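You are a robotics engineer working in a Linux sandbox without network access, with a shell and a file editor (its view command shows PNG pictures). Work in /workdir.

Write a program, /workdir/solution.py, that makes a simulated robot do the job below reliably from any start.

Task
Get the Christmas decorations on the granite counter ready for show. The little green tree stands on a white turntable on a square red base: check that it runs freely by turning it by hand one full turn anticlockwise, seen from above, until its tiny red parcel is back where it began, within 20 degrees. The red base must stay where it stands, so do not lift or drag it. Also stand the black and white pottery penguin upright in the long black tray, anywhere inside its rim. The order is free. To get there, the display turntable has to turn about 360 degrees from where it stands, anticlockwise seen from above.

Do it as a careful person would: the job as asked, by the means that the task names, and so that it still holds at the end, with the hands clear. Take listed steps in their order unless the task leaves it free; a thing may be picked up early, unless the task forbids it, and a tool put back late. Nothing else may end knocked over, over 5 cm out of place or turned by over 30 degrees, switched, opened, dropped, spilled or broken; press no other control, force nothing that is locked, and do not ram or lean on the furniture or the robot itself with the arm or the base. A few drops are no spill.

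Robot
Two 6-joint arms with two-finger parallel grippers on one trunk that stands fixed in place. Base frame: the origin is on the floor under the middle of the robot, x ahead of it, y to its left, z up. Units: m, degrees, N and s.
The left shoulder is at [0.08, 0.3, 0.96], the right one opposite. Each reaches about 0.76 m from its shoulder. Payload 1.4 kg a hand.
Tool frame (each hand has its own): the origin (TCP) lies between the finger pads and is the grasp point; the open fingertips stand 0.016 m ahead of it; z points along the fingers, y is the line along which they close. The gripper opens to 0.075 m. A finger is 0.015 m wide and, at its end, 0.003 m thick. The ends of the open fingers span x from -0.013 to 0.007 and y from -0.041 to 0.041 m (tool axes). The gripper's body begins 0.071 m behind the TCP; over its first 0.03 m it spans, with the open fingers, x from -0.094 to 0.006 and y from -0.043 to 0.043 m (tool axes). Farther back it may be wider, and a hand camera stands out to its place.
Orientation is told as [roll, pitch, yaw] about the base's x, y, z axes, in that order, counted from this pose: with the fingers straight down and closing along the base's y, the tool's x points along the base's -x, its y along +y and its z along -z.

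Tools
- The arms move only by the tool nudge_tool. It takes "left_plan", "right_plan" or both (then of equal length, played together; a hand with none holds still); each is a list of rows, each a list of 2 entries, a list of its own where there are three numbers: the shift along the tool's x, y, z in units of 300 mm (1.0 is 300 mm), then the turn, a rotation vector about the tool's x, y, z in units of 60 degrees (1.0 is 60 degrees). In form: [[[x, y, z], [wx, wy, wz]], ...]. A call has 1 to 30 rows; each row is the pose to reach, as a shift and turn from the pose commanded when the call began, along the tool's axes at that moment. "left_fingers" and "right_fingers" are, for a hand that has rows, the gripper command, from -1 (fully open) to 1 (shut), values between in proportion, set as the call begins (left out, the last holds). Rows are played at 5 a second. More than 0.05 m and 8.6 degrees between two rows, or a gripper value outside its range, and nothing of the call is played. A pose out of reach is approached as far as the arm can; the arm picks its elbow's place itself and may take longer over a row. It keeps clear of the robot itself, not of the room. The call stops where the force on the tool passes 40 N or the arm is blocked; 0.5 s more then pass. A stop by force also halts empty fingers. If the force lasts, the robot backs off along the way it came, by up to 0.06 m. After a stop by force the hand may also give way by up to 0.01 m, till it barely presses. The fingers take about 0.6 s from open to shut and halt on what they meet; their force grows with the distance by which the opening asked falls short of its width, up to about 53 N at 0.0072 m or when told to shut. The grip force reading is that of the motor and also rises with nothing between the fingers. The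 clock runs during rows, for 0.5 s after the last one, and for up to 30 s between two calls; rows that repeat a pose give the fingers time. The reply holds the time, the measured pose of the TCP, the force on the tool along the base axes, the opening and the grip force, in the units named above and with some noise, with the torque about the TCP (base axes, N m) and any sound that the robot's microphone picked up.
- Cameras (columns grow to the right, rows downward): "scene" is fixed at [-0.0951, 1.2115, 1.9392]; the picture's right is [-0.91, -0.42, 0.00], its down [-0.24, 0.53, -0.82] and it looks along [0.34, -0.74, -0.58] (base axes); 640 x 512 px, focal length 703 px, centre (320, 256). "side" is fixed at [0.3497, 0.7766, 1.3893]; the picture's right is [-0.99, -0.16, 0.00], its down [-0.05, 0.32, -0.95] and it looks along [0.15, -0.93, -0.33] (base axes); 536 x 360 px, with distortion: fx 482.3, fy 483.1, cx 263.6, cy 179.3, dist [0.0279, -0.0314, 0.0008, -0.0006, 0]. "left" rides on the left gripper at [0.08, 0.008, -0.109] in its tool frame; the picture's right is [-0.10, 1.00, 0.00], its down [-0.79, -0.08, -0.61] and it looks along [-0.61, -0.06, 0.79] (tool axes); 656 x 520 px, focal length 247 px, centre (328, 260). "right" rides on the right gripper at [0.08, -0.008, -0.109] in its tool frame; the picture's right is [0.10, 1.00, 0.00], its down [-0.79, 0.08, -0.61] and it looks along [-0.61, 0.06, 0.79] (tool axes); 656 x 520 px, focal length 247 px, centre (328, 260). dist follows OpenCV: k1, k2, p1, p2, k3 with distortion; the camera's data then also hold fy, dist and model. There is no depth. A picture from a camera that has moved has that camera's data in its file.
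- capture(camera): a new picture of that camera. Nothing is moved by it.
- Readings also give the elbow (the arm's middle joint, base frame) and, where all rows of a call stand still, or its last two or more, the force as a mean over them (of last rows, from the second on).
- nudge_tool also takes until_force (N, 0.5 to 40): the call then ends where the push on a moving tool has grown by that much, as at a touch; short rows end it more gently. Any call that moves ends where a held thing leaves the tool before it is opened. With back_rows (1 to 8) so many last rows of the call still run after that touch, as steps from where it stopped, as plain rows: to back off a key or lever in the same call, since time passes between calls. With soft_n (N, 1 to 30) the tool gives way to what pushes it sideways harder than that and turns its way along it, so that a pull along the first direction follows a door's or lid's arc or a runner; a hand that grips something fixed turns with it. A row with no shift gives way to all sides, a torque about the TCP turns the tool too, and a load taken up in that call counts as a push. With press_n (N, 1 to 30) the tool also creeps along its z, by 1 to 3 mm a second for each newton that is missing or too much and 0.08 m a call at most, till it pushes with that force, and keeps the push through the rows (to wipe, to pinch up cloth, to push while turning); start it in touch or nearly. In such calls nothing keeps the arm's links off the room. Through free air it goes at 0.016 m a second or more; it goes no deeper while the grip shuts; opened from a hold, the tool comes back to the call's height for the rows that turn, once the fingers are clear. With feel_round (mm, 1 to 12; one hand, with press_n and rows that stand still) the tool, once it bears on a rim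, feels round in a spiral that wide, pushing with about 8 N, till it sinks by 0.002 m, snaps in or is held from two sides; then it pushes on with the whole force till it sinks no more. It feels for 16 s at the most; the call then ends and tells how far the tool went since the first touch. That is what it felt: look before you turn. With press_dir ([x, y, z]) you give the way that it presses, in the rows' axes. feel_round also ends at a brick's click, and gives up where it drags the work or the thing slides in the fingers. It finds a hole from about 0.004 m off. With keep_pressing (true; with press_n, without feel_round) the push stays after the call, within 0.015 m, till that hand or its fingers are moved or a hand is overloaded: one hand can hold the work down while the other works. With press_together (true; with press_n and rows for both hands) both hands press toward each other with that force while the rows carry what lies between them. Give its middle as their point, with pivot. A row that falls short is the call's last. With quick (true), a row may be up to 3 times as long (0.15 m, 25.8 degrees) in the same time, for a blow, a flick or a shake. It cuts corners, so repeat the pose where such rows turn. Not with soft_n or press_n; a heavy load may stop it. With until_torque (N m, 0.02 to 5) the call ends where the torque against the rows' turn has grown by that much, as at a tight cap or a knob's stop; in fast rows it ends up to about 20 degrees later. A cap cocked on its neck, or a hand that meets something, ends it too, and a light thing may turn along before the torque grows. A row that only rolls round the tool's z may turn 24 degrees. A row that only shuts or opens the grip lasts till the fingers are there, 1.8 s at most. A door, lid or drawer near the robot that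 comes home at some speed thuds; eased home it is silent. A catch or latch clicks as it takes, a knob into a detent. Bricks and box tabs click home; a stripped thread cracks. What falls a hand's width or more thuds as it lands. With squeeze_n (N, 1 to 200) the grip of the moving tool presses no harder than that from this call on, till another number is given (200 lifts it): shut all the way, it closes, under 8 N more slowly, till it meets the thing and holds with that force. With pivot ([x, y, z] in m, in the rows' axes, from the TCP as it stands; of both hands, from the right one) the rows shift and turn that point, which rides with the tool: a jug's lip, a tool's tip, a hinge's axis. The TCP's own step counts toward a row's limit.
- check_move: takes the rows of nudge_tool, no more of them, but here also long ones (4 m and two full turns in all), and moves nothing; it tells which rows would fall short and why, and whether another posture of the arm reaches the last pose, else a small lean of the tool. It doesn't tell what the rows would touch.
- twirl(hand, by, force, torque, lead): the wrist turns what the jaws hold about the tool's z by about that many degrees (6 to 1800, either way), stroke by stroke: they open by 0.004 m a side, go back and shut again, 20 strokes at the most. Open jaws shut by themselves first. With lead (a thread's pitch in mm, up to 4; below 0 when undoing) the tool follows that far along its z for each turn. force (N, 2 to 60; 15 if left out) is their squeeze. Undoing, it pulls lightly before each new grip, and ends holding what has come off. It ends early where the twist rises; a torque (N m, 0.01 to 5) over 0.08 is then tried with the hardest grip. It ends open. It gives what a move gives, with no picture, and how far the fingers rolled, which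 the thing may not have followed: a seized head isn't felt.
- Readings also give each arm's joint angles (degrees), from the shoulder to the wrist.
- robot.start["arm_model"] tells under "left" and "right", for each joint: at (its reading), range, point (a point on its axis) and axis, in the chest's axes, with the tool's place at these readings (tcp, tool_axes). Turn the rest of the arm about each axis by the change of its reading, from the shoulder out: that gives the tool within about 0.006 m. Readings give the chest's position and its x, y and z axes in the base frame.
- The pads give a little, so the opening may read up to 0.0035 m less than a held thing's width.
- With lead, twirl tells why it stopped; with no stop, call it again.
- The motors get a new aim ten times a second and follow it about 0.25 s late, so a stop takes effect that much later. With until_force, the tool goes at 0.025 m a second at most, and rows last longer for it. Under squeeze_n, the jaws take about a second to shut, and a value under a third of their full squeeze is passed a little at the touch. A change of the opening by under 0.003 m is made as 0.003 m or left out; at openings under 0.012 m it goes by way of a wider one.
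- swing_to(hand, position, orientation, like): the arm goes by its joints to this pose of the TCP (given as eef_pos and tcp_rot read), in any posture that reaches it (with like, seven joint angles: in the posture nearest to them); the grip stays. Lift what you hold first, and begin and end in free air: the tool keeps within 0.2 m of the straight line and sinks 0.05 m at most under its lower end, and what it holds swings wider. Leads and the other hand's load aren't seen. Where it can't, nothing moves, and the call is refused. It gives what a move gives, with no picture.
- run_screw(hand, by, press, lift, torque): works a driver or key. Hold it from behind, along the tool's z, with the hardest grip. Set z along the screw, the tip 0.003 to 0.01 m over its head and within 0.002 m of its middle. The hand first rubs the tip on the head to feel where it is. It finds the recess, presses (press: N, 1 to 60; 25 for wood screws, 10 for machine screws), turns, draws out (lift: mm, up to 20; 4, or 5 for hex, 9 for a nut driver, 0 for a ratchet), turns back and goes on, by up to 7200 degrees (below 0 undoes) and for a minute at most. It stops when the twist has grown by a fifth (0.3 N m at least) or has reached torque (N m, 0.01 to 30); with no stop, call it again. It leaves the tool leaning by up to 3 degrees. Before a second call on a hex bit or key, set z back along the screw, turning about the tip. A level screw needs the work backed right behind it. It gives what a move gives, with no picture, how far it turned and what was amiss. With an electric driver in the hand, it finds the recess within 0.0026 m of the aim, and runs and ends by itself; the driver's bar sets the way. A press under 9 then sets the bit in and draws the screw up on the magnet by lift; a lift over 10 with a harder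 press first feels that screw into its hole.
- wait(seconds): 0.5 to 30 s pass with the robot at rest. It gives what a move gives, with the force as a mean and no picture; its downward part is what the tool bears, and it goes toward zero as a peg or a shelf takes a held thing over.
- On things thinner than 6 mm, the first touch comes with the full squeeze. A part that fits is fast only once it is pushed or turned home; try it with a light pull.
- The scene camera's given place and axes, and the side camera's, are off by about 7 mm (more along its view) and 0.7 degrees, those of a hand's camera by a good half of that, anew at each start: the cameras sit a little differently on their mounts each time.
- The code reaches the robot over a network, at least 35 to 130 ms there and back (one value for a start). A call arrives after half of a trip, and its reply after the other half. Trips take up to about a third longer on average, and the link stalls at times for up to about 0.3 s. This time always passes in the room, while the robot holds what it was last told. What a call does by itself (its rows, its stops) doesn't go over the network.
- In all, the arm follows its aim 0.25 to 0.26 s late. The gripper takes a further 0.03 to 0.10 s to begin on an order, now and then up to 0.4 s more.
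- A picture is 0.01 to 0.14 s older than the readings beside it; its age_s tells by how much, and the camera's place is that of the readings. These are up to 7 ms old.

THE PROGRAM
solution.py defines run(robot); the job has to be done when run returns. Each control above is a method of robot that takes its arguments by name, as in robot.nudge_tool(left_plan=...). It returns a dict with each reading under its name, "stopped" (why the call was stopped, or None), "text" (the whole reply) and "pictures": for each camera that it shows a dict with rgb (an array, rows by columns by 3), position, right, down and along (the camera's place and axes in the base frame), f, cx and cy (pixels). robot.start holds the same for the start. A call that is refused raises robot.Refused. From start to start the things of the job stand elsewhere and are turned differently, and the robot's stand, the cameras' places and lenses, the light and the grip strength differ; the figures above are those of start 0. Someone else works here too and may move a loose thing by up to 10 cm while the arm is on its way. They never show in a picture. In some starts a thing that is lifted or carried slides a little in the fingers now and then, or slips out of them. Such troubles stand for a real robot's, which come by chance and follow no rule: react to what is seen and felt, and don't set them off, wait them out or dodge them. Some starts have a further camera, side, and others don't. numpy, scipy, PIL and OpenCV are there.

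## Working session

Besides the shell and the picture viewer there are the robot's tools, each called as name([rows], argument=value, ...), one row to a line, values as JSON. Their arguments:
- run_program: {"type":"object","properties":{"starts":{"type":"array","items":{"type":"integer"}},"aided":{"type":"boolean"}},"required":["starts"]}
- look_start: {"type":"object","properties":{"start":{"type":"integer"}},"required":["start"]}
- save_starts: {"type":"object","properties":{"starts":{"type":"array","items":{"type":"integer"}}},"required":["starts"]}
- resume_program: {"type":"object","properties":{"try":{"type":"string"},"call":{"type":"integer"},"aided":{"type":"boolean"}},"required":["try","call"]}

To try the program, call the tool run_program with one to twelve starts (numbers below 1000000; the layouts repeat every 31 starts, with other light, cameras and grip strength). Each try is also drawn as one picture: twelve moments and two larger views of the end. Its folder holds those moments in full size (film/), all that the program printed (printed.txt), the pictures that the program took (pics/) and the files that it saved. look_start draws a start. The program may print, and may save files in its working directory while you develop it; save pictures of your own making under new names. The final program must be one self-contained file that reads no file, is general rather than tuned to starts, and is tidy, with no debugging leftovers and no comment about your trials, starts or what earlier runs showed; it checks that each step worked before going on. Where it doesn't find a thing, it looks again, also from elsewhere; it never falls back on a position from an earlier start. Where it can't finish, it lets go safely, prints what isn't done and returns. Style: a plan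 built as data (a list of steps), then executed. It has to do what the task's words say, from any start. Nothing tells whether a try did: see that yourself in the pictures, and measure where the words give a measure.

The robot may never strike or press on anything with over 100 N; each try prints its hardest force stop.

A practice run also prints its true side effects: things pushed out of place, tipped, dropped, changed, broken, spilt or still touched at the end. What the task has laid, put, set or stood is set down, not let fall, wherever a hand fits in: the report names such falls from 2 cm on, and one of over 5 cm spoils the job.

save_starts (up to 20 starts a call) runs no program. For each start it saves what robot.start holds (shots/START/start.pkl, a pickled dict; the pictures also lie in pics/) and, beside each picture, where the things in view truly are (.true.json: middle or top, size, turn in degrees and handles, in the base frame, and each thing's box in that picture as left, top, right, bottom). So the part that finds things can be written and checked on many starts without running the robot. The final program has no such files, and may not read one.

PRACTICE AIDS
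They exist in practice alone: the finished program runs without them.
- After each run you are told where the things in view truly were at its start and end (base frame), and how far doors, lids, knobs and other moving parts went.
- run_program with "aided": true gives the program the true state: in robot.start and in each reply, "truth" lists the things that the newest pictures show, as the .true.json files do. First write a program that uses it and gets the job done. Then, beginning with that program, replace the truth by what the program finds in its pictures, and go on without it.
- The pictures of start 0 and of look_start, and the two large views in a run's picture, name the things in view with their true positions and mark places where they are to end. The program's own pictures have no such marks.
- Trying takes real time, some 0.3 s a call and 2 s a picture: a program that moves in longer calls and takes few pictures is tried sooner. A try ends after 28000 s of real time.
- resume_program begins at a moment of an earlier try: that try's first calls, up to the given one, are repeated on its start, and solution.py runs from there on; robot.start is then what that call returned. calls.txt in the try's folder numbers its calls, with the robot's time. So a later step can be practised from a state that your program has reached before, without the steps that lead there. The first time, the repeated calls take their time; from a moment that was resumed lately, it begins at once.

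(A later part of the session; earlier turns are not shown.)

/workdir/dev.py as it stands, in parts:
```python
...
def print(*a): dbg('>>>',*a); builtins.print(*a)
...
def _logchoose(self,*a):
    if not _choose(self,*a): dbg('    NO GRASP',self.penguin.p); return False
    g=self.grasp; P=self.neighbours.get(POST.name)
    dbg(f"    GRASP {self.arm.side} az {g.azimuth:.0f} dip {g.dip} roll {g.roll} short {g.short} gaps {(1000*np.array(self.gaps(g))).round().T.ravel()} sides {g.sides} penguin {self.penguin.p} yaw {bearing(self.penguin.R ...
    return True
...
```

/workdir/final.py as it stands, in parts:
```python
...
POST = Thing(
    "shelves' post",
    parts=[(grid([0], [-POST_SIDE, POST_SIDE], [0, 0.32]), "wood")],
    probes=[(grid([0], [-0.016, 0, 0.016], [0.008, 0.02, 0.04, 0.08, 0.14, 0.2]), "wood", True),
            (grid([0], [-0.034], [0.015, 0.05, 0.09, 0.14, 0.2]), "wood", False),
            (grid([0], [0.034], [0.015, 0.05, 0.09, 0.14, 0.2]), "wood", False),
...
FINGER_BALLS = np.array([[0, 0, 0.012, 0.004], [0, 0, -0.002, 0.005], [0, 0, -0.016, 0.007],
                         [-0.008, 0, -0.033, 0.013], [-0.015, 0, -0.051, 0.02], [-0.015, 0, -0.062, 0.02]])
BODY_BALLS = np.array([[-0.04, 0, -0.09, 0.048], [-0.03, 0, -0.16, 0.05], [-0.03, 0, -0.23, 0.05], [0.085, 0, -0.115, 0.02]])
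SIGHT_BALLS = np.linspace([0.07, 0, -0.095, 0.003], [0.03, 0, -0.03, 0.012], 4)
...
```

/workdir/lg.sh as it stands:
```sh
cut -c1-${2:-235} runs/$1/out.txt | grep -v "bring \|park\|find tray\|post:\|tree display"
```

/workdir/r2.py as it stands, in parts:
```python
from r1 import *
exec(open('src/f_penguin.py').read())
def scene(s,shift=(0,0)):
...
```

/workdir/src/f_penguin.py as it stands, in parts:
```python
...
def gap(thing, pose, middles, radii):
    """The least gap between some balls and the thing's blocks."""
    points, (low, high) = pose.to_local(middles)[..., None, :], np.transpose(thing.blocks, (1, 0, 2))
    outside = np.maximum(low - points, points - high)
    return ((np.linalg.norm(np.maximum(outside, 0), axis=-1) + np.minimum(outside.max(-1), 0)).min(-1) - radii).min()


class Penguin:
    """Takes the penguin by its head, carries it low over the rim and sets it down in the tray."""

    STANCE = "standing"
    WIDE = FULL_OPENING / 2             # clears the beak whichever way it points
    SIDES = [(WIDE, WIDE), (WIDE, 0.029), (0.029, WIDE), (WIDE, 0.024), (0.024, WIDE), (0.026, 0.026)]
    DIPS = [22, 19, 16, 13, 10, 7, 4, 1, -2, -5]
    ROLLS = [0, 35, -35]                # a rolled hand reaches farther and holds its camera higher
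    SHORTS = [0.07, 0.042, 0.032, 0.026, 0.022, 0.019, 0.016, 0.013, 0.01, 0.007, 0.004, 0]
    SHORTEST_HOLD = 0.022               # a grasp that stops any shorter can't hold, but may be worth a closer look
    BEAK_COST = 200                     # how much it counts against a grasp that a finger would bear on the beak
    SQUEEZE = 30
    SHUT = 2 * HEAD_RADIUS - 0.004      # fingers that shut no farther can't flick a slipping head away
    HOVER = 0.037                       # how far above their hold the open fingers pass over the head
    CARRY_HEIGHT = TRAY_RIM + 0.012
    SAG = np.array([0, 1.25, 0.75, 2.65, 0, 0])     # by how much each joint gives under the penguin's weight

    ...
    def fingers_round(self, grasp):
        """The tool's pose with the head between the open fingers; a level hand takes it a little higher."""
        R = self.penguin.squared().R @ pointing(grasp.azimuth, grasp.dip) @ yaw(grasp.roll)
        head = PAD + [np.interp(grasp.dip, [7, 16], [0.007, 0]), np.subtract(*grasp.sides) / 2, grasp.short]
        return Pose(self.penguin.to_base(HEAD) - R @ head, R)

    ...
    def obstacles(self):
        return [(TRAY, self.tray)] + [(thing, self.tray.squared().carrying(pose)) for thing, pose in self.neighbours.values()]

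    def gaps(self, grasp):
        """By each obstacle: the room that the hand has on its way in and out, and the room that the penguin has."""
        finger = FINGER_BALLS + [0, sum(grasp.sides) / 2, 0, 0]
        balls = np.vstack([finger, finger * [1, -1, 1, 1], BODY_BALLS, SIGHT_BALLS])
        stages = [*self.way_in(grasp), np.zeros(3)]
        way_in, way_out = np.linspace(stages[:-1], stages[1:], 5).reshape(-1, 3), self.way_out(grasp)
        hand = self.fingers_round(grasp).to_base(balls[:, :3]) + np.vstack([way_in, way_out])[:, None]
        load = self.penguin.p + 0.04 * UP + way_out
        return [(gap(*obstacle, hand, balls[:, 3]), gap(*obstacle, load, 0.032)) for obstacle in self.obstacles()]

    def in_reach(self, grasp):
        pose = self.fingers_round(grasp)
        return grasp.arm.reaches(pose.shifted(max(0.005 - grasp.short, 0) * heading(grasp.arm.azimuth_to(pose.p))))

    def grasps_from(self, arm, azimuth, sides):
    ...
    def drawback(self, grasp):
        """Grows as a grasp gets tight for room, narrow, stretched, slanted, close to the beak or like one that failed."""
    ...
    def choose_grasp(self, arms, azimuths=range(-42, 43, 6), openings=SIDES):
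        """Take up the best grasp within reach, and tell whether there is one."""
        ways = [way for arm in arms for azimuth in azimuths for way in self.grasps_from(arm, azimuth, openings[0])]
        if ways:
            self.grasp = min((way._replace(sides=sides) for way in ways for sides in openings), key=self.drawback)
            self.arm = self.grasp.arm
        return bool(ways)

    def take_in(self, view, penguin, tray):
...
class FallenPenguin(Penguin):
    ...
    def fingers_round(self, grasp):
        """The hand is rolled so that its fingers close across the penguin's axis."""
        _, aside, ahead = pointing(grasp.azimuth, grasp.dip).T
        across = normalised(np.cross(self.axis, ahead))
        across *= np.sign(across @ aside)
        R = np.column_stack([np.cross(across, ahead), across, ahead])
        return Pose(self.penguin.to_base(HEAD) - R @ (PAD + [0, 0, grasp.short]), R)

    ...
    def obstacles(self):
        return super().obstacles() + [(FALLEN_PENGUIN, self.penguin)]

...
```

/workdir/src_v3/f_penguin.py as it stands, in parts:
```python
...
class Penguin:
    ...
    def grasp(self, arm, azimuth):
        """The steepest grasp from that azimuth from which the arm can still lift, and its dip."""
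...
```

```bash
cd /workdir && sh lg.sh 083_start1013 190 | grep -v "find penguin.*head in tool \[-[12]"
```

```text
RESUMED 082_start1013 59.6
    GRASP right az 18 dip -5 roll -35 short 0.026 gaps [  0. 167.  -2.   8. 226.  -2.] sides (0.029, 0.0375) penguin [ 0.8329 -0.1252  0.959 ] yaw 46 place [ 0.6129 -0.1967  0.956 ] post [-0
    GRASP right az 12 dip -5 roll -35 short 0.032 gaps [ -1. 154.   6.   8. 215.   8.] sides (0.029, 0.0375) penguin [ 0.8373 -0.1334  0.9539] yaw 149 place [ 0.6139 -0.1809  0.9526] post [-
#6 t=103.7 approach r at [ 0.6866 -0.1199  1.1076] dip 18 az 11 lag [-1.8 -2.   6.6] [ 0.5 -0.4 -0.3] F [1.2, -0.3, 1.1] w 0.0666 g 0.0 el 50.6 
    find penguin: [ 0.8248 -0.1379  0.9537] tilt 4 q 0.82 l 0.83 yaw 7 head in tool [ 34.8 -27.  135.7] | true [0.817, -0.141, 0.994] 15.0 0
    GRASP right az 6 dip -2 roll -35 short 0.019 gaps [  7. 144.  13.   8. 203.  17.] sides (0.029, 0.0375) penguin [ 0.8248 -0.1379  0.9537] yaw 7 place [ 0.6016 -0.1616  0.9425] post [-0.0
#8 t=114.1 approach r at [ 0.7419 -0.1104  1.064 ] dip -2 az 6 lag [-1.5 -1.9  2.8] [0.2 0.6 0.1] F [-7.2, -2.7, 0.0] w 0.0666 g 0.1 el 60.7 
    follow penguin: [ 0.8128 -0.1396  0.9512] tilt 2 q 0.66 l 0.62 yaw -0 head in tool [ 32.3 -19.2  63.2] | true [0.817, -0.141, 0.994] 15.0 0
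    GRASP right az 6 dip 1 roll -35 short 0.016 gaps [ 10. 145.  14.   8. 202.  17.] sides (0.029, 0.0375) penguin [ 0.8128 -0.1396  0.9512] yaw -0 place [ 0.5894 -0.1632  0.9463] post [-0.0
#10 t=118.5 approach r at [ 0.7757 -0.108   1.0791] dip -1 az 6 lag [-2.   1.6  8.8] [ 0.2 -0.8 -0.2] F [-10.7, -3.5, -2.8] w 0.0666 g 0.1 el 30.7 
    follow penguin: [ 0.8185 -0.1416  0.9506] tilt 3 q 0.77 l 0.46 yaw -8 head in tool [ 44.7 -13.1  32.5] | true [0.817, -0.141, 0.994] 15.0 0
    GRASP right az 6 dip 1 roll -35 short 0.016 gaps [ 10. 145.  14.   8. 202.  17.] sides (0.029, 0.0375) penguin [ 0.8185 -0.1416  0.9506] yaw -8 place [ 0.5953 -0.1652  0.9411] post [-0.0
#12 t=123.0 reach_head r at [ 0.7963 -0.1355  1.0608] dip -4 az 6 lag [-0.9  2.4 11.6] [ 0.1 -1.2  0. ] F [1.8, 0.9, 1.7] w 0.0666 g 0.1 el 29.0 
    follow penguin: [ 0.8032 -0.1561  0.9451] tilt 7 q 0.39 l 0.35 yaw -6 head in tool [19.3  0.8  7.7] | true [0.817, -0.141, 0.994] 15.0 0
#14 t=127.4 reach_head r at [ 0.7899 -0.1393  1.0384] dip -2 az 6 lag [  0.4   2.8 -10.1] [-0.6  0.9  0.1] F [8.6, 2.5, -0.2] w 0.0666 g 0.0 el 40.3 
    follow penguin: [ 0.8006 -0.1595  0.9419] tilt 7 q 0.33 l 0.14 yaw -10 head in tool [ 3.  -9.6  9.4] | true [0.817, -0.141, 0.994] 15.0 0
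#16 t=132.9 reach_head r at [ 0.7862 -0.1401  1.039 ] dip -2 az 7 lag [  1.1   4.8 -11.7] [-0.5  1.1  0.4] F [8.5, 3.2, 0.0] w 0.0666 g 0.0 el 43.8 
    follow penguin: [ 0.7988 -0.1638  0.9427] tilt 9 q 0.35 l 0.16 yaw -15 head in tool [ 3.6 -9.9 12.7] | true [0.817, -0.141, 0.994] 15.0 0
#18 t=136.7 grip r at [ 0.7864 -0.1423  1.0472] dip -3 az 6 lag [ 1.3  2.6 -3.5] [ 0.1 -0.1  0.1] F [4.6, 1.9, 0.5] w 0.0371 g 0.0 el 43.8 
>>> Grip: the penguin is not in the fingers.
#19 t=138.7 withdraw/let_go r at [ 0.7853 -0.1392  1.0421] dip -3 az 7 lag [ 0.2  5.7 -8.6] [-0.   0.5  0.7] F [0.6, 1.0, -0.6] w 0.0662 g 0.0 el 44.6 
#20 t=144.9 withdraw/let_go r at [ 0.7232 -0.1249  1.0876] dip -2 az 7 lag [  2.8  -0.6 -10.7] [-0.3  1.2  0.1] F [6.9, 2.5, -0.2] w 0.0662 g 0.1 el 68.4 
    GRASP right az 12 dip -5 roll -35 short 0.032 gaps [ -1. 160.   1.   8. 222.   2.] sides (0.029, 0.0375) penguin [ 0.8398 -0.1304  0.9583] yaw 171 place [ 0.6128 -0.1787  0.9554] post [-
    GRASP right az 6 dip -5 roll -35 short 0.042 gaps [ -4. 146.  10.   8. 207.  12.] sides (0.029, 0.0375) penguin [ 0.8442 -0.1376  0.9537] yaw 148 place [ 0.6138 -0.1618  0.9522] post [-0
#27 t=195.0 approach r at [ 0.6848 -0.1107  1.1063] dip 18 az 5 lag [-2.9 -3.1  2.4] [ 0.3  0.1 -0.3] F [-7.3, -4.3, -3.0] w 0.0669 g 0.1 el 44.3 
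    find penguin: [ 0.8325 -0.1409  0.9525] tilt 3 q 0.82 l 0.69 yaw 13 head in tool [ 30.8 -30.6 147.9] | true [0.823, -0.146, 0.994] 24.0 0
    GRASP right az 12 dip -5 roll -35 short 0.019 gaps [ -0. 159.  -5.   8. 222.   2.] sides (0.029, 0.0375) penguin [ 0.8325 -0.1409  0.9525] yaw 13 place [ 0.6025 -0.19    0.943 ] post [-0
#29 t=205.2 approach r at [ 0.7488 -0.1206  1.0668] dip -2 az 12 lag [-2.2  1.8  6.2] [0.2 0.2 0. ] F [-2.2, -0.1, 1.6] w 0.0669 g 0.1 el 61.7 
    follow penguin: [ 0.8211 -0.1477  0.9524] tilt 3 q 0.68 l 0.56 yaw 13 head in tool [ 36.7 -22.9  59.5] | true [0.823, -0.146, 0.994] 24.0 0
    GRASP right az 12 dip 1 roll -35 short 0.013 gaps [ 14. 163.  -4.   8. 222.   2.] sides (0.029, 0.0375) penguin [ 0.8211 -0.1477  0.9524] yaw 13 place [ 0.5911 -0.1968  0.945 ] post [-0.
#31 t=210.0 approach r at [ 0.7853 -0.1176  1.0804] dip -2 az 12 lag [-2.6  1.6  9.1] [ 0.  -0.8  0. ] F [-9.6, -2.6, -1.6] w 0.0669 g 0.1 el 31.2 
    follow penguin: [ 0.8233 -0.1476  0.9509] tilt 3 q 0.70 l 0.31 yaw 10 head in tool [ 44.4 -10.7  25.7] | true [0.823, -0.146, 0.994] 24.0 0
    GRASP right az 12 dip -2 roll -35 short 0.013 gaps [  7. 161.  -7.   8. 223.   1.] sides (0.029, 0.0375) penguin [ 0.8233 -0.1476  0.9509] yaw 10 place [ 0.5932 -0.1967  0.9453] post [-0
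#33 t=214.1 reach_head r at [ 0.8017 -0.1331  1.0622] dip -6 az 14 lag [-4.  10.9 13. ] [-0.1 -0.7  1.1] F [-8.6, 0.1, 1.0] w 0.0669 g 0.1 el 30.7 
    follow penguin: [ 0.8254 -0.146   0.9506] tilt 3 q 0.40 l 0.20 yaw 18 head in tool [20.2 -6.4 13.1] | true [0.823, -0.146, 0.994] 24.0 0
#35 t=219.0 reach_head r at [ 0.803  -0.1371  1.0493] dip -5 az 14 lag [-4.1 13.6 20. ] [ 0.1 -2.2  1.4] F [-6.7, -0.3, 0.0] w 0.0669 g 0.1 el 34.3 
    follow penguin: NONE | true [0.823, -0.146, 0.994] 25.0 0
    find penguin: NONE | true [0.823, -0.146, 0.994] 25.0 0
>>> Reach head: the penguin is no longer where it stood.
#37 t=222.7 withdraw/let_go r at [ 0.7951 -0.1258  1.0569] dip -5 az 19 lag [ 58.2   2.8 -48.8] [-0.4  1.3  4.9] F [-7.2, -2.2, -1.2] w 0.0669 g 0.7 el 38.8 stopped in row 14 (right hand): t
>>> Withdraw: the right arm fell short (stopped in row 14 (right hand): the force on the tool passed its limit at 42 N (the readings are from after the stop); the commanded pose is now the m
#38 t=228.5 withdraw/let_go r at [ 0.7338 -0.1179  1.0974] dip -3 az 17 lag [  4.8  -0.6 -15.9] [-0.6  2.3 -1.6] F [9.8, 2.4, 0.3] w 0.0669 g 0.0 el 65.7 
    GRASP right az 18 dip -5 roll -35 short 0.032 gaps [ -1. 173.  -9.   8. 232.  -7.] sides (0.029, 0.0375) penguin [ 0.8409 -0.129   0.9577] yaw 145 place [ 0.6125 -0.2033  0.9551] post [-
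    GRASP right az 18 dip -5 roll -35 short 0.032 gaps [  0. 172. -10.   8. 233. -10.] sides (0.029, 0.0375) penguin [ 0.8423 -0.1396  0.954 ] yaw 7 place [ 0.6143 -0.2137  0.9524] post [-0.
#45 t=280.0 approach r at [ 0.6903 -0.1396  1.1012] dip 19 az 16 lag [-3.6  1.   0.1] [-0.2  1.  -1.6] F [-7.1, -1.7, -3.8] w 0.0662 g 0.1 el 52.7 
    find penguin: [ 0.8308 -0.1457  0.9529] tilt 3 q 0.77 l 0.89 yaw 23 head in tool [ 25.9 -32.5 138.7] | true [0.823, -0.146, 0.994] 24.0 0
    GRASP right az 12 dip -5 roll -35 short 0.019 gaps [  1. 159.  -3.   8. 224.  -1.] sides (0.029, 0.0375) penguin [ 0.8308 -0.1457  0.9529] yaw 23 place [ 0.6026 -0.1943  0.9486] post [-0
#47 t=289.4 approach r at [ 0.7494 -0.1242  1.0602] dip 0 az 10 lag [-1.6 -1.8 -2.2] [-0.   1.2 -1.4] F [-6.5, -2.2, -0.1] w 0.0662 g 0.1 el 60.0 
    follow penguin: [ 0.8157 -0.1473  0.9506] tilt 2 q 0.62 l 0.52 yaw 31 head in tool [ 25.4 -19.3  60.8] | true [0.823, -0.146, 0.994] 24.0 0
    GRASP right az 12 dip 1 roll -35 short 0.019 gaps [ 15. 163.   0.   8. 225.  -2.] sides (0.029, 0.0375) penguin [ 0.8157 -0.1473  0.9506] yaw 31 place [ 0.5874 -0.1957  0.9535] post [-0.
#49 t=294.3 approach r at [ 0.7806 -0.1169  1.0732] dip 2 az 11 lag [-1.2 -0.8  3.5] [-0.1  0.1 -1.7] F [-9.9, -2.3, -1.8] w 0.0662 g 0.1 el 28.9 
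    follow penguin: [ 0.8223 -0.1482  0.951 ] tilt 2 q 0.66 l 0.38 yaw 25 head in tool [ 37.8 -15.7  33.8] | true [0.823, -0.146, 0.994] 24.0 0
    GRASP right az 12 dip 1 roll -35 short 0.019 gaps [ 15. 163.   0.   8. 224.  -1.] sides (0.029, 0.0375) penguin [ 0.8223 -0.1482  0.951 ] yaw 25 place [ 0.5941 -0.1968  0.9493] post [-0.
#51 t=298.4 reach_head r at [ 0.7955 -0.1356  1.058 ] dip -1 az 12 lag [-5.5  9.4  7.7] [-0.1 -0.2 -0.5] F [-7.7, -0.6, 0.2] w 0.0659 g 0.1 el 30.5 
    follow penguin: [ 0.8237 -0.1481  0.9513] tilt 2 q 0.34 l 0.23 yaw 29 head in tool [14.3 -8.4 21.9] | true [0.823, -0.146, 0.994] 24.0 0
#53 t=302.8 reach_head r at [ 0.7947 -0.1356  1.0515] dip -1 az 13 lag [-6.2 15.2 17.4] [ 0.1 -1.4  0.3] F [-1.0, 2.3, 2.8] w 0.0659 g 0.1 el 34.0 
    follow penguin: NONE | true [0.823, -0.146, 0.995] 24.0 0
>>> Reach head: the penguin is no longer where it stood.
#55 t=310.9 withdraw/let_go r at [ 0.7325 -0.1274  1.0921] dip 1 az 11 lag [  3.7  -0.3 -15.7] [-0.7  2.1 -1.5] F [9.4, 1.9, 0.2] w 0.0662 g 0.0 el 62.4 
    GRASP right az 6 dip -5 roll 0 short 0.032 gaps [-13. 182.  -1.   8. 210.  11.] sides (0.024, 0.0375) penguin [ 0.8376 -0.131   0.9586] yaw 6 place [ 0.6123 -0.1547  0.9554] post [-0.088
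    GRASP right az 12 dip -5 roll -35 short 0.032 gaps [  0. 159.  -1.   8. 223.   0.] sides (0.029, 0.0375) penguin [ 0.8412 -0.1393  0.9545] yaw 4 place [ 0.6139 -0.1877  0.9525] post [-0.
#62 t=364.7 approach r at [ 0.6918 -0.1205  1.1019] dip 19 az 10 lag [-1.6  3.6  0.6] [ 0.2  0.8 -1.8] F [-7.0, -1.7, -2.8] w 0.0662 g 0.0 el 45.4 
    find penguin: [ 0.8314 -0.1455  0.9526] tilt 3 q 0.77 l 0.75 yaw 17 head in tool [ 30.8 -35.8 136.9] | true [0.823, -0.146, 0.994] 25.0 0
    GRASP right az 12 dip -5 roll -35 short 0.016 gaps [  2. 159.  -5.   8. 223.   0.] sides (0.029, 0.0375) penguin [ 0.8314 -0.1455  0.9526] yaw 17 place [ 0.6043 -0.194   0.944 ] post [-0
#64 t=374.4 approach r at [ 0.7513 -0.1239  1.0647] dip -1 az 11 lag [-2.6  1.5  3.3] [ 0.1  1.  -1.6] F [-4.1, -0.1, 0.4] w 0.0662 g 0.1 el 59.4 
    follow penguin: [ 0.8228 -0.1474  0.9521] tilt 3 q 0.68 l 0.59 yaw 18 head in tool [ 31.1 -20.3  60.1] | true [0.823, -0.146, 0.994] 25.0 0
    GRASP right az 12 dip 4 roll -35 short 0.019 gaps [ 18. 165.   0.   8. 223.   1.] sides (0.029, 0.0375) penguin [ 0.8228 -0.1474  0.9521] yaw 18 place [ 0.5958 -0.1958  0.9418] post [-0.
#66 t=379.2 approach r at [ 0.7815 -0.12    1.0738] dip 2 az 11 lag [-1.3  0.3  2.1] [-0.3 -0.  -1.6] F [-8.1, -2.4, -0.5] w 0.0662 g 0.0 el 29.2 
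    follow penguin: [ 0.8244 -0.1474  0.9513] tilt 3 q 0.65 l 0.31 yaw 9 head in tool [ 35.9 -13.8  33.3] | true [0.823, -0.146, 0.994] 25.0 0
    GRASP right az 12 dip 1 roll -35 short 0.019 gaps [ 15. 163.   1.   8. 223.   0.] sides (0.029, 0.0375) penguin [ 0.8244 -0.1474  0.9513] yaw 9 place [ 0.5973 -0.1959  0.9438] post [-0.0
#68 t=384.4 reach_head r at [ 0.7955 -0.1356  1.0502] dip -1 az 12 lag [-5.2  9.5 11.3] [-0.2 -0.5 -0.6] F [-10.2, -1.5, 0.4] w 0.0662 g 0.0 el 33.6 
    follow penguin: [ 0.8248 -0.146   0.9494] tilt 5 q 0.35 l 0.21 yaw 15 head in tool [ 10.2 -12.4  18.5] | true [0.823, -0.146, 0.994] 25.0 0
#70 t=390.0 reach_head r at [ 0.7978 -0.1355  1.0491] dip -3 az 13 lag [-3.1 15.8 11.9] [-0.  -2.2  0.3] F [-4.6, 1.0, 0.9] w 0.0662 g 0.0 el 34.8 
    follow penguin: [ 0.8261 -0.1449  0.9507] tilt 4 q 0.30 l 0.18 yaw 22 head in tool [  7.3 -11.9  19.6] | true [0.824, -0.144, 0.995] 25.0 2
#72 t=395.7 reach_head r at [ 0.797  -0.1358  1.0506] dip -2 az 13 lag [-4.7 20.3 12.2] [ 0.  -1.7  0.5] F [-1.7, 4.0, 0.9] w 0.0659 g 0.0 el 34.7 
>>> Reach head: something holds the hand back.
#73 t=401.6 withdraw/let_go r at [ 0.7348 -0.1279  1.0906] dip -1 az 11 lag [  3.8  -0.6 -16.4] [-0.7  1.8 -1.7] F [7.7, 3.0, 0.7] w 0.0662 g 0.1 el 64.0 
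>>> Not done: stand the penguin in the tray.
TRUTH {'name': 'pottery penguin', 'centre': [0.823, -0.146, 0.994], 'size': [0.082, 0.067, 0.121], 'yaw': 25.0, 'tilt': 0, 'foot_top_z': [0.934, 1.055]}
```

```bash
cd /workdir && cat > k4.py <<'E'
import glob,re,numpy as np
for f in sorted(glob.glob('runs/0[3-9]*/out.txt')):
    L=open(f).read().split('\n'); last=None
    for i,l in enumerate(L):
        m=re.search(r'GRASP (\w+) az (\S+) dip (\S+) (?:roll (\S+) )?short (\S+) gaps \[(.*?)\] sides (\(.*?\))',l)
        if m: last=m
        elif 'reach_head' in l and last:
            g=np.array(last[6].split(),float); n=len(g)//2
            if g[:n].min()<4 and float(last[3])<25:
                out=next((x for x in L[i:] if x.startswith('>>>')),'')
                lag=re.search(r'lag \[(.*?)\]',l)[1]
                print(f.split('/')[1],last[1][0],'az',last[2],'dip',last[3],'roll',last[4],'sh',last[5],g[:n],'lag',lag,out[4:44])
            last=None
E
python k4.py
```

```text
031_start2 r az -6 dip 2 roll None sh 0.007 [ -0. 107.   8.] lag -2.8  0.6 28.8 Reach head: something holds the hand bac
031_start2 r az -6 dip 2 roll None sh 0.007 [ -2. 108.   8.] lag -2.4 -0.1 29.  Reach head: something holds the hand bac
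032_start2 r az -6 dip 2 roll None sh 0.007 [ -7. 108.   8.] lag -2.8  0.7 28.3 Reach head: something holds the hand bac
032_start2 r az 6 dip 2 roll None sh 0 [ -5. 142.  -4.] lag -3.7 13.7 38.6 Reach head: something holds the hand bac
033_start2 r az -6 dip 1 roll None sh 0.007 [ -5. 109.   8.] lag -2.3  1.7 38.7 Reach head: something holds the hand bac
033_start2 r az 0 dip 7 roll None sh 0.013 [ -6. 137.   2.] lag -2.9  6.4 15.5 Reach head: something holds the hand bac
037_start119 r az 12 dip 13 roll None sh 0.013 [ 16. 230.  -0.] lag -4.2  2.6 11.7 The penguin stands in the tray, 3 mm fro
037_start150 r az 6 dip 10 roll None sh 0.013 [ 10. 224.  -0.] lag -2.6  1.6  8.  The penguin stands in the tray, 5 mm fro
037_start88 r az 6 dip 10 roll None sh 0.016 [ 12. 221.   2.] lag -3.4 -0.1  6.7 The penguin stands in the tray, 3 mm fro
038_start219 r az 18 dip 1 roll None sh 0.004 [ -3. 124.  11.] lag -2.6  1.5 25.4 The penguin stands in the tray, 7 mm fro
039_start69 r az -18 dip 19 roll None sh 0.007 [31. 79.  2.] lag -2.8  0.8  5.6 The penguin stands in the tray, 3 mm fro
040_start231 l az -18 dip 1 roll None sh 0.013 [ 2. 73. 47.] lag -2.  -1.1 15.  The penguin stands in the tray, 7 mm fro
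046_start243 l az -18 dip 1 roll None sh 0.022 [-21.  98.  58.] lag -2.4  0.6 26.4 Reach head: something holds the hand bac
073_start254 l az -24 dip 1 roll None sh 0.022 [ 1. 60. 15.] lag -0.5  1.7 10.7 Reach head: can't get the fingers round 
073_start254 l az -30 dip 1 roll None sh 0.022 [ 3. 36. 17.] lag  0.1  1.5 14.8 Lift: the left arm fell short (stopped i
073_start254 l az -36 dip 1 roll None sh 0.013 [ 2. 16. 13.] lag -2.  -0.8  7.9 Lift: the left arm fell short (stopped i
073_start255 r az -18 dip 19 roll None sh 0.007 [31. 77.  3.] lag -1.9 -0.4  8.7 The penguin stands in the tray, 5 mm fro
074_start243 l az -30 dip 1 roll 35 sh 0.019 [ 2. 32. 66.] lag -0.9  1.2  7.6 The penguin stands in the tray, 7 mm fro
075_start88 r az 0 dip 10 roll 35 sh 0.007 [ 20. 187.   3.] lag -7.   6.6 35.6 Reach head: something holds the hand bac
075_start88 r az 6 dip 13 roll 0 sh 0.013 [ 15. 220.  -1.] lag -1.3  2.3  1.5 The penguin stands in the tray, 8 mm fro
077_start254 l az -30 dip 1 roll 0 sh 0.004 [ 2. 50. 10.] lag -0.4  0.9 16.6 Lift: the left arm fell short (stopped i
077_start254 l az -30 dip 1 roll 0 sh 0 [ 2. 48. 12.] lag -0.5  1.4 15.3 The penguin stands in the tray, 3 mm fro
078_start6 l az -12 dip -5 roll -35 sh 0.016 [-1. 73. 11.] lag -0.   3.3 18.6 The penguin stands in the tray, 6 mm fro
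083_start1013 r az 12 dip -2 roll -35 sh 0.013 [  7. 161.  -7.] lag -4.  10.9 13.  Reach head: the penguin is no longer whe
083_start1013 r az 12 dip 1 roll -35 sh 0.019 [ 15. 163.   0.] lag -5.5  9.4  7.7 Reach head: the penguin is no longer whe
083_start1013 r az 12 dip 1 roll -35 sh 0.019 [ 15. 163.   1.] lag -5.2  9.5 11.3 Reach head: something holds the hand bac
```

```bash
cd /workdir && python - <<'E'
p='src/f_penguin.py'; s=open(p).read()
def rep(a,b):
    global s
    assert s.count(a)==1,a
    s=s.replace(a,b)
rep('''        """By each obstacle: the room that the hand has on its way in and out, and the room that the penguin has."""
        finger = FINGER_BALLS + [0, sum(grasp.sides) / 2, 0, 0]
        balls = np.vstack([finger, finger * [1, -1, 1, 1], BODY_BALLS, SIGHT_BALLS])
''','''        """Each obstacle, with the room that the hand has by it on its way in and out, and the room that the penguin has."""
        finger = FINGER_BALLS + [0, sum(grasp.sides) / 2, 0, 0]
        corners = [0, 0, 0, self.CORNERS if grasp.roll else 0]
        balls = np.vstack([finger, finger * [1, -1, 1, 1], BODY_BALLS + corners, SIGHT_BALLS + corners])
''')
rep('''        return [(gap(*obstacle, hand, balls[:, 3]), gap(*obstacle, load, 0.032)) for obstacle in self.obstacles()]
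''','''        return [(thing, gap(thing, pose, hand, balls[:, 3]), gap(thing, pose, load, 0.032)) for thing, pose in self.obstacles()]
''')
rep('''    SHORTS = [0.07,''','''    CORNERS = 0.008                     # by how much more its corners then stand out
    SHORTS = [0.07,''')
rep('''        pose = self.fingers_round(grasp)
        room = sum(2000 * max(0.01 - hand, 0) + 100 * max(0.03 - hand, 0) + 700 * max(-load, 0) for hand, load in self.gaps(grasp))
''','''        pose, gaps = self.fingers_round(grasp), self.gaps(grasp)
        if any(thing is POST and hand < -0.003 for thing, hand, _ in gaps):
            return np.inf
        room = sum(2000 * max(0.01 - hand, 0) + 100 * max(0.03 - hand, 0) + 700 * max(-load, 0) for _, hand, load in gaps)
''')
rep('''        if ways:
            self.grasp = min((way._replace(sides=sides) for way in ways for sides in openings), key=self.drawback)
            self.arm = self.grasp.arm
        return bool(ways)
''','''        best = min((way._replace(sides=sides) for way in ways for sides in openings), key=self.drawback, default=None)
        if best is None or self.drawback(best) == np.inf:
            return False
        self.grasp, self.arm = best, best.arm
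        return True
''')
open(p,'w').write(s)
p='dev.py'; s=open(p).read()
rep("np.array(self.gaps(g))","np.array([x[1:] for x in self.gaps(g)])")
open(p,'w').write(s)
E
sh mk.sh xx.py
```

```text
(no output)
```

resume_program(try="082_start1013", call=9, aided=true)

```text
start 1013: the program ran to its end; ended at 162 s after 31 calls; force stops 0; side effects: none; picture: runs/084_start1013/film.png
truly, at the start (base frame, m): display turntable middle [0.6, 0.153, 1.014], turned to 0.0 degrees (shut 0.0, open 360.0); pottery penguin middle [0.729, -0.127, 0.994], turned 21.0 degrees; black tray top [0.6, -0.161, 0.938], turned -90.0 degrees; turning display switch middle [0.595, 0.217, 0.958], slid to 0.0 (shut 0.0, open 0.01); long black tray middle [0.6, -0.161, 0.945], turned -90.0 degrees; turning tree display middle [0.6, 0.154, 0.959], turned -90.0 degrees; tall cookie tin middle [0.65, 0.399, 1.048], turned -90.0 degrees; left stocking holder middle [0.295, -0.64, 0.893], turned -90.0 degrees; cookie tin lid middle [0.65, 0.399, 1.155], turned -90.0 degrees; near cupboard left door middle [0.543, 0.298, 0.509], turned to 0.0 degrees (shut 0.0, open 88.0); near cupboard right door middle [0.543, -0.22, 0.509], turned to 0.0 degrees (shut 0.0, open 88.0)
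truly, at the end (base frame, m): display turntable middle [0.6, 0.153, 1.014], turned to 0.0 degrees (shut 0.0, open 360.0); pottery penguin middle [0.606, -0.162, 0.998], turned 19.0 degrees; black tray top [0.6, -0.161, 0.938], turned -90.0 degrees; turning display switch middle [0.595, 0.217, 0.958], slid to 0.0 (shut 0.0, open 0.01); turning tree display middle [0.6, 0.154, 0.959], turned -90.0 degrees; long black tray middle [0.6, -0.161, 0.945], turned -90.0 degrees; tall cookie tin middle [0.65, 0.399, 1.048], turned -90.0 degrees; cookie tin lid middle [0.65, 0.399, 1.155], turned -90.0 degrees; near cupboard left door middle [0.543, 0.298, 0.509], turned to 0.0 degrees (shut 0.0, open 88.0); left stocking holder middle [0.295, -0.64, 0.893], turned -90.0 degrees
truly, parts that move: display turntable turns from 0 (shut) to 360 (open) degrees: 0 at the start, 0 to 0 on the way, 0 at the end; turning display switch slides from 0 (shut) to 10 (open) mm: 0 at the start, 0 to 0 on the way, 0 at the end; near cupboard left door turns from 0 (shut) to 88 (open) degrees: 0 at the start, 0 to 0 on the way, 0 at the end; near cupboard right door turns from 0 (shut) to 88 (open) degrees: 0 at the start, 0 to 0 on the way, 0 at the end
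The penguin stands in the tray, 2 mm from its middle line.
```

```bash
cd /workdir && sh lg.sh 084_start1013 175 | grep "GRASP\|reach_head\|grip\|lift"
```

```text
    GRASP right az 6 dip -5 roll 0 short 0.032 gaps [-12. 174.   5.   8. 201.  17.] sides (0.024, 0.0375) penguin [ 0.8344 -0.1253  0.9587] yaw 49 place [ 0.6125 -0.1487  0.95
    GRASP right az 6 dip -5 roll 0 short 0.032 gaps [-11. 175.   4.   8. 204.  15.] sides (0.024, 0.0375) penguin [ 0.8364 -0.1347  0.954 ] yaw 4 place [ 0.6141 -0.1581  0.952
    GRASP right az 6 dip -5 roll 0 short 0.019 gaps [-10. 175.   6.   8. 204.  16.] sides (0.024, 0.0375) penguin [ 0.8283 -0.1419  0.9521] yaw 7 place [ 0.6061 -0.1654  0.945
    GRASP right az 6 dip -2 roll 0 short 0.013 gaps [ -3. 177.   6.   8. 205.  15.] sides (0.024, 0.0375) penguin [ 0.8154 -0.1447  0.9502] yaw 15 place [ 0.5931 -0.1681  0.94
    GRASP right az 6 dip -2 roll 0 short 0.013 gaps [ -3. 177.   6.   8. 205.  14.] sides (0.024, 0.0375) penguin [ 0.8147 -0.1449  0.9489] yaw 17 place [ 0.5924 -0.1683  0.94
#12 t=117.7 reach_head r at [ 0.7976 -0.1333  1.0551] dip -4 az 6 lag [-1.7  3.4 17. ] [ 0.5 -1.6  0.1] F [-9.3, -2.2, 0.7] w 0.0614 g 0.1 el 31.5 
#14 t=120.9 grip r at [ 0.7988 -0.1378  1.055 ] dip -4 az 6 lag [-0.5 -1.1 16.9] [ 0.4 -1.8 -0.4] F [4.9, 1.4, 2.8] w 0.041 g 29.0 el 30.7 
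#16 t=125.0 lift/bring_foot r at [ 0.7879 -0.1393  1.0791] dip -2 az 6 lag [  3.9   1.1 -46.9] [-1.7  5.8 -0.4] F [-5.9, -1.9, -4.2] w 0.041 g 28.7 el 32.0 
#18 t=127.6 lift/bring_foot r at [ 0.784  -0.1417  1.1069] dip -4 az 6 lag [  4.5   2.9 -39.9] [-1.6  5.5  0.1] F [0.1, 0.7, -3.3] w 0.041 g 28.9 el 30.0 
```

resume_program(try="046_start243", call=80)

```text
start 243: the program ran to its end; ended at 346 s after 35 calls; force stops 0; side effects: none; picture: runs/085_start243/film.png
truly, at the start (base frame, m): display turntable middle [0.6, 0.331, 1.014], turned to 0.0 degrees (shut 0.0, open 360.0); pottery penguin middle [0.738, -0.011, 0.994], turned -157.0 degrees; black tray top [0.59, 0.008, 0.938], turned -89.0 degrees; turning tree display middle [0.6, 0.332, 0.959], turned -90.0 degrees; left stocking holder middle [0.295, -0.49, 0.893], turned -90.0 degrees; stocking loop middle [0.26, -0.491, 0.844], turned -91.0 degrees; long black tray middle [0.59, 0.008, 0.945], turned -89.0 degrees; tall cookie tin middle [0.65, 0.577, 1.048], turned -90.0 degrees; left christmas stocking middle [0.262, -0.488, 0.558], its own corners [[0.299, -0.392, 0.457], [0.246, -0.53, 0.342], [0.217, -0.602, 0.735], [0.262, -0.488, 0.821]], 20% lying open; near cupboard left door middle [0.543, 0.448, 0.509], turned to 0.0 degrees (shut 0.0, open 88.0); near cupboard right door middle [0.543, -0.07, 0.509], turned to 0.0 degrees (shut 0.0, open 88.0)
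truly, at the end (base frame, m): display turntable middle [0.6, 0.331, 1.014], turned to 358.7 degrees (shut 0.0, open 360.0); pottery penguin middle [0.595, 0.128, 0.998], turned -157.0 degrees; black tray top [0.59, 0.008, 0.938], turned -89.0 degrees; left stocking holder middle [0.295, -0.49, 0.893], turned -90.0 degrees; turning tree display middle [0.6, 0.332, 0.959], turned -90.0 degrees; stocking loop middle [0.26, -0.491, 0.844], turned -91.0 degrees; long black tray middle [0.59, 0.008, 0.945], turned -89.0 degrees
truly, parts that move: display turntable turns from 0 (shut) to 360 (open) degrees: 0 at the start, 0 to 358.7 on the way, 358.7 at the end; near cupboard left door turns from 0 (shut) to 88 (open) degrees: 0 at the start, 0 to 0 on the way, 0 at the end; near cupboard right door turns from 0 (shut) to 88 (open) degrees: 0 at the start, 0 to 0 on the way, 0 at the end
The penguin stands in the tray, 10 mm from its middle line.
```

resume_program(try="020_start6", call=11)

```text
start 6: the program ran to its end; ended at 365 s after 62 calls; force stops 0; side effects: none; picture: runs/086_start6/film.png
truly, at the start (base frame, m): display turntable middle [0.55, 0.267, 1.014], turned to 0.0 degrees (shut 0.0, open 360.0); pottery penguin middle [0.678, 0.005, 0.994], turned -160.0 degrees; black tray top [0.55, -0.047, 0.938], turned -90.0 degrees; left stocking holder middle [0.245, -0.49, 0.893], turned -90.0 degrees; turning display switch middle [0.545, 0.331, 0.958], slid to 0.0 (shut 0.0, open 0.01); turning tree display middle [0.55, 0.268, 0.959], turned -90.0 degrees; stocking loop middle [0.21, -0.491, 0.844], turned -91.0 degrees; long black tray middle [0.55, -0.047, 0.945], turned -90.0 degrees; tall cookie tin middle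 [0.6, 0.512, 1.048], turned -90.0 degrees; left christmas stocking middle [0.212, -0.488, 0.558], its own corners [[0.249, -0.392, 0.457], [0.196, -0.53, 0.342], [0.167, -0.602, 0.735], [0.212, -0.488, 0.821]], 20% lying open
truly, at the end (base frame, m): display turntable middle [0.55, 0.267, 1.014], turned to 0.0 degrees (shut 0.0, open 360.0); pottery penguin middle [0.762, -0.008, 0.994], turned -141.0 degrees; black tray top [0.55, -0.047, 0.938], turned -90.0 degrees; turning tree display middle [0.55, 0.268, 0.959], turned -90.0 degrees; turning display switch middle [0.545, 0.331, 0.958], slid to 0.0 (shut 0.0, open 0.01); long black tray middle [0.55, -0.047, 0.945], turned -90.0 degrees; left stocking holder middle [0.245, -0.49, 0.893], turned -90.0 degrees; stocking loop middle [0.21, -0.491, 0.844], turned -91.0 degrees; tall cookie tin middle [0.6, 0.512, 1.048], turned -90.0 degrees; cookie tin lid middle [0.6, 0.512, 1.155], turned -90.0 degrees
truly, parts that move: display turntable turns from 0 (shut) to 360 (open) degrees: 0 at the start, 0 to 0 on the way, 0 at the end; turning display switch slides from 0 (shut) to 10 (open) mm: 0 at the start, 0 to 0 on the way, 0 at the end
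Approach: the penguin is no longer where it stood.
Approach: the penguin is no longer where it stood.
Reach head: something holds the hand back.
Reach head: something holds the hand back.
Not done: stand the penguin in the tray.
```

```bash
cd /workdir && sh lg.sh 086_start6 185 | grep -v "let_go"
```

```text
RESUMED 020_start6 55.2
    find penguin: [0.9266 0.0667 0.8457] tilt 3 q 0.64 l 0.34 yaw -123 head in tool [-240.   113.   570.3] | true None None None
    GRASP left az -24 dip -2 roll 0 short 0.016 gaps [ -4.  56.  11.   8. 104.  18.] sides (0.024, 0.0375) penguin [ 0.7643 -0.0086  0.9004] yaw 222 place [0.5466 0.0613 0.9207] post [-
    find penguin: [ 0.7594 -0.0074  0.8979] tilt 4 q 0.86 l 0.56 yaw -142 head in tool [-143.5   54.2  371.7] | true None None None
    GRASP left az -30 dip -5 roll 0 short 0.013 gaps [-11.  27.   7.   8.  97.  18.] sides (0.024, 0.0375) penguin [ 0.7662 -0.0077  0.8951] yaw 219 place [0.5505 0.0735 0.9166] post [-
#8 t=111.6 approach l at [0.6803 0.062  1.0688] dip 24 az -30 lag [-3.2 -2.6  3.3] [0.1 0.  0.3] F [-5.1, 1.5, -1.6] w 0.0613 g 0.1 el 32.9 
    find penguin: [ 0.7691 -0.004   0.916 ] tilt 3 q 0.83 l 0.43 yaw -143 head in tool [  0.7 -13.4 126.2] | true None None None
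    GRASP left az -24 dip -5 roll 0 short 0.013 gaps [-11.  52.   6.   8.  98.  17.] sides (0.024, 0.0375) penguin [ 0.7691 -0.004   0.916 ] yaw 217 place [0.5531 0.0776 0.9314] post [-
#10 t=119.8 approach l at [0.7216 0.0379 1.0745] dip 2 az -24 lag [-1.3  2.   7.9] [ 0.2 -0.3 -0.1] F [-2.9, 2.4, 0.3] w 0.0613 g 0.1 el 55.2 
    follow penguin: NONE | true None None None
    find penguin: NONE | true None None None
>>> Approach: the penguin is no longer where it stood.
    find penguin: [0.8558 0.048  0.87  ] tilt 7 q 0.48 l 0.41 yaw 178 head in tool [-216.5  103.9  499.7] | true None None None
    GRASP left az -18 dip 1 roll 0 short 0.016 gaps [  4.  72.  17.   8. 104.  35.] sides (0.0375, 0.0375) penguin [0.765  0.014  0.9007] yaw 180 place [0.5464 0.0616 0.9211] post [-0.0
    find penguin: [ 0.7582 -0.0072  0.8981] tilt 3 q 0.80 l 0.54 yaw -142 head in tool [-144.4   54.4  371.5] | true None None None
    GRASP left az -30 dip -2 roll 0 short 0.019 gaps [-5. 31. 12.  8. 97. 20.] sides (0.024, 0.0375) penguin [ 0.7665 -0.0077  0.8947] yaw 220 place [0.5508 0.0734 0.916 ] post [-0.086 
#21 t=172.3 approach l at [0.6763 0.065  1.0715] dip 24 az -30 lag [-2.5 -1.8  3.9] [-0.1  0.1  0.2] F [-6.7, 1.6, -2.0] w 0.0613 g 0.1 el 36.9 
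    find penguin: [ 0.7685 -0.0038  0.9155] tilt 3 q 0.83 l 0.49 yaw -143 head in tool [  2.2 -13.7 131.4] | true None None None
    GRASP left az -18 dip -2 roll 0 short 0.016 gaps [ -5.  74.   7.   8. 109.  16.] sides (0.024, 0.0375) penguin [ 0.7685 -0.0038  0.9155] yaw 217 place [0.552  0.0664 0.9303] post [-
#23 t=181.9 approach l at [0.7155 0.0333 1.0587] dip 3 az -18 lag [-1.4  2.   8.1] [-0.  -0.5 -0.3] F [-1.4, 2.0, 2.1] w 0.0613 g 0.1 el 59.1 
    follow penguin: NONE | true None None None
    find penguin: NONE | true None None None
>>> Approach: the penguin is no longer where it stood.
    find penguin: [0.924  0.0624 0.8487] tilt 2 q 0.63 l 0.39 yaw -124 head in tool [-242.1  113.2  562.4] | true None None None
    GRASP left az -30 dip -2 roll 0 short 0.019 gaps [ -4.  32.  10.   8. 105.  18.] sides (0.029, 0.0375) penguin [ 0.7655 -0.0098  0.9006] yaw 221 place [0.5473 0.0606 0.921 ] post [-
    find penguin: [ 0.7613 -0.0052  0.8977] tilt 3 q 0.94 l 0.61 yaw -140 head in tool [-148.    52.9  372.2] | true None None None
    GRASP left az -30 dip -2 roll 0 short 0.019 gaps [-5. 30.  9.  8. 97. 18.] sides (0.024, 0.0375) penguin [ 0.7673 -0.0067  0.8944] yaw 220 place [0.5504 0.074  0.9161] post [-0.091 
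#34 t=241.9 approach l at [0.6769 0.0652 1.0722] dip 24 az -30 lag [-2.7 -2.2  4.6] [-0.1 -0.1  0. ] F [-2.8, 2.0, -0.7] w 0.0619 g 0.1 el 35.8 
    find penguin: [ 0.7684 -0.0039  0.9152] tilt 3 q 0.83 l 0.45 yaw -143 head in tool [  3.1 -14.4 131.6] | true None None None
    GRASP left az -30 dip -2 roll 0 short 0.019 gaps [-5. 30.  9.  8. 98. 17.] sides (0.024, 0.0375) penguin [ 0.7684 -0.0039  0.9152] yaw 217 place [0.5513 0.0772 0.9307] post [-0.091 
#36 t=250.9 approach l at [0.723  0.043  1.0548] dip 3 az -31 lag [-1.9 -1.2  8.5] [-0.1 -0.5 -0.2] F [-2.4, 0.1, 0.6] w 0.0619 g 0.0 el 55.9 
    follow penguin: [ 0.7746 -0.0015  0.9162] tilt 3 q 0.77 l 0.44 yaw -143 head in tool [ 33.5 -13.6  73.4] | true None None None
    GRASP left az -30 dip -5 roll 0 short 0.019 gaps [-11.  25.   9.   8.  98.  17.] sides (0.024, 0.0375) penguin [ 0.7746 -0.0015  0.9162] yaw 217 place [0.5572 0.0797 0.9288] post [-
#38 t=255.1 approach l at [0.7506 0.0294 1.0593] dip 2 az -30 lag [-1.   1.8  7.1] [-0.4 -0.4 -0.3] F [-6.7, 2.5, 0.5] w 0.0619 g 0.1 el 32.2 
    follow penguin: [ 0.7766 -0.005   0.9186] tilt 2 q 0.72 l 0.23 yaw -143 head in tool [ 37.8 -19.4  44.8] | true None None None
    GRASP left az -30 dip -5 roll 0 short 0.019 gaps [-11.  25.   9.   8.  98.  17.] sides (0.024, 0.0375) penguin [ 0.7766 -0.005   0.9186] yaw 217 place [0.5592 0.0763 0.9291] post [-
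#40 t=259.8 reach_head l at [0.7638 0.0087 1.0379] dip -5 az -30 lag [-1.8  1.5 17.7] [-0.4 -1.   0.1] F [-9.3, 3.3, 2.1] w 0.0619 g 0.0 el 30.4 
    follow penguin: [ 0.7791 -0.0042  0.9192] tilt 3 q 0.79 l 0.20 yaw -143 head in tool [19.9 -6.9 23.3] | true None None None
#42 t=264.7 reach_head l at [0.7633 0.008  1.0397] dip -6 az -30 lag [-2.1  0.9 41.7] [-1.5 -4.  -0. ] F [-4.8, 1.8, 5.0] w 0.0619 g 0.0 el 32.9 
>>> Reach head: something holds the hand back.
    find penguin: [0.9277 0.0687 0.8466] tilt 3 q 0.63 l 0.46 yaw -20 head in tool [-240.4  114.3  571.3] | true None None None
    GRASP left az -12 dip -5 roll -35 short 0.01 gaps [ -6.  50.   9.   8. 129.  12.] sides (0.029, 0.0375) penguin [ 0.7661 -0.01    0.9003] yaw -33 place [0.5461 0.0369 0.9204] post [
    find penguin: [ 0.7636 -0.0067  0.8975] tilt 3 q 0.85 l 0.59 yaw -141 head in tool [-146.1   67.9  371.6] | true None None None
    GRASP left az -30 dip -2 roll 0 short 0.019 gaps [-5. 31. 10.  8. 96. 19.] sides (0.024, 0.0375) penguin [ 0.7666 -0.007   0.8958] yaw 220 place [0.5513 0.0737 0.9168] post [-0.09  
#52 t=328.3 approach l at [0.6755 0.0664 1.0723] dip 24 az -30 lag [-3.1 -1.2  3.6] [ 0.2 -0.2  0.1] F [-5.2, 1.2, -1.6] w 0.0617 g 0.1 el 38.2 
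    find penguin: [ 0.7673 -0.0035  0.9152] tilt 3 q 0.80 l 0.42 yaw -144 head in tool [  3.1 -15.1 132.5] | true None None None
    GRASP left az -30 dip -2 roll 0 short 0.019 gaps [-5. 31. 10.  8. 98. 17.] sides (0.024, 0.0375) penguin [ 0.7673 -0.0035  0.9152] yaw 216 place [0.5517 0.0775 0.9313] post [-0.09  
#54 t=337.3 approach l at [0.7219 0.0432 1.0555] dip 4 az -30 lag [-2.4 -1.6  9.1] [ 0.2 -0.2 -0.1] F [-2.6, 0.4, 1.1] w 0.0617 g 0.1 el 55.8 
    follow penguin: [ 0.7747 -0.0018  0.9159] tilt 2 q 0.78 l 0.45 yaw -143 head in tool [ 33.9 -13.4  74.9] | true None None None
    GRASP left az -30 dip -5 roll 0 short 0.019 gaps [-11.  25.  10.   8.  97.  18.] sides (0.024, 0.0375) penguin [ 0.7747 -0.0018  0.9159] yaw 217 place [0.559  0.0794 0.9281] post [-
#56 t=341.6 approach l at [0.7526 0.0278 1.0623] dip 2 az -30 lag [-0.8  0.9 10.6] [-0.4 -0.8 -0.3] F [1.9, 0.6, 1.6] w 0.0617 g 0.0 el 28.9 
    follow penguin: [ 0.7776 -0.0054  0.9189] tilt 2 q 0.72 l 0.23 yaw -143 head in tool [ 40.8 -19.2  43.1] | true None None None
    GRASP left az -30 dip -5 roll 0 short 0.022 gaps [-12.  25.  12.   8.  97.  18.] sides (0.024, 0.0375) penguin [ 0.7776 -0.0054  0.9189] yaw 217 place [0.5617 0.0757 0.9294] post [-
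#58 t=346.4 reach_head l at [0.7626 0.0102 1.0368] dip -4 az -30 lag [-0.7  1.7 29.2] [-0.9 -2.1  0.1] F [-6.7, 3.0, 3.5] w 0.0617 g 0.0 el 33.0 
    follow penguin: [ 0.7781 -0.0042  0.9185] tilt 3 q 0.77 l 0.30 yaw -143 head in tool [19.5 -7.8 24.6] | true None None None
#60 t=352.0 reach_head l at [0.7617 0.0084 1.0384] dip -6 az -30 lag [-2.7  1.  40.1] [-1.1 -3.3 -0. ] F [-5.6, 2.0, 4.9] w 0.0617 g 0.0 el 34.3 
>>> Reach head: something holds the hand back.
>>> Not done: stand the penguin in the tray.
TRUTH None
```

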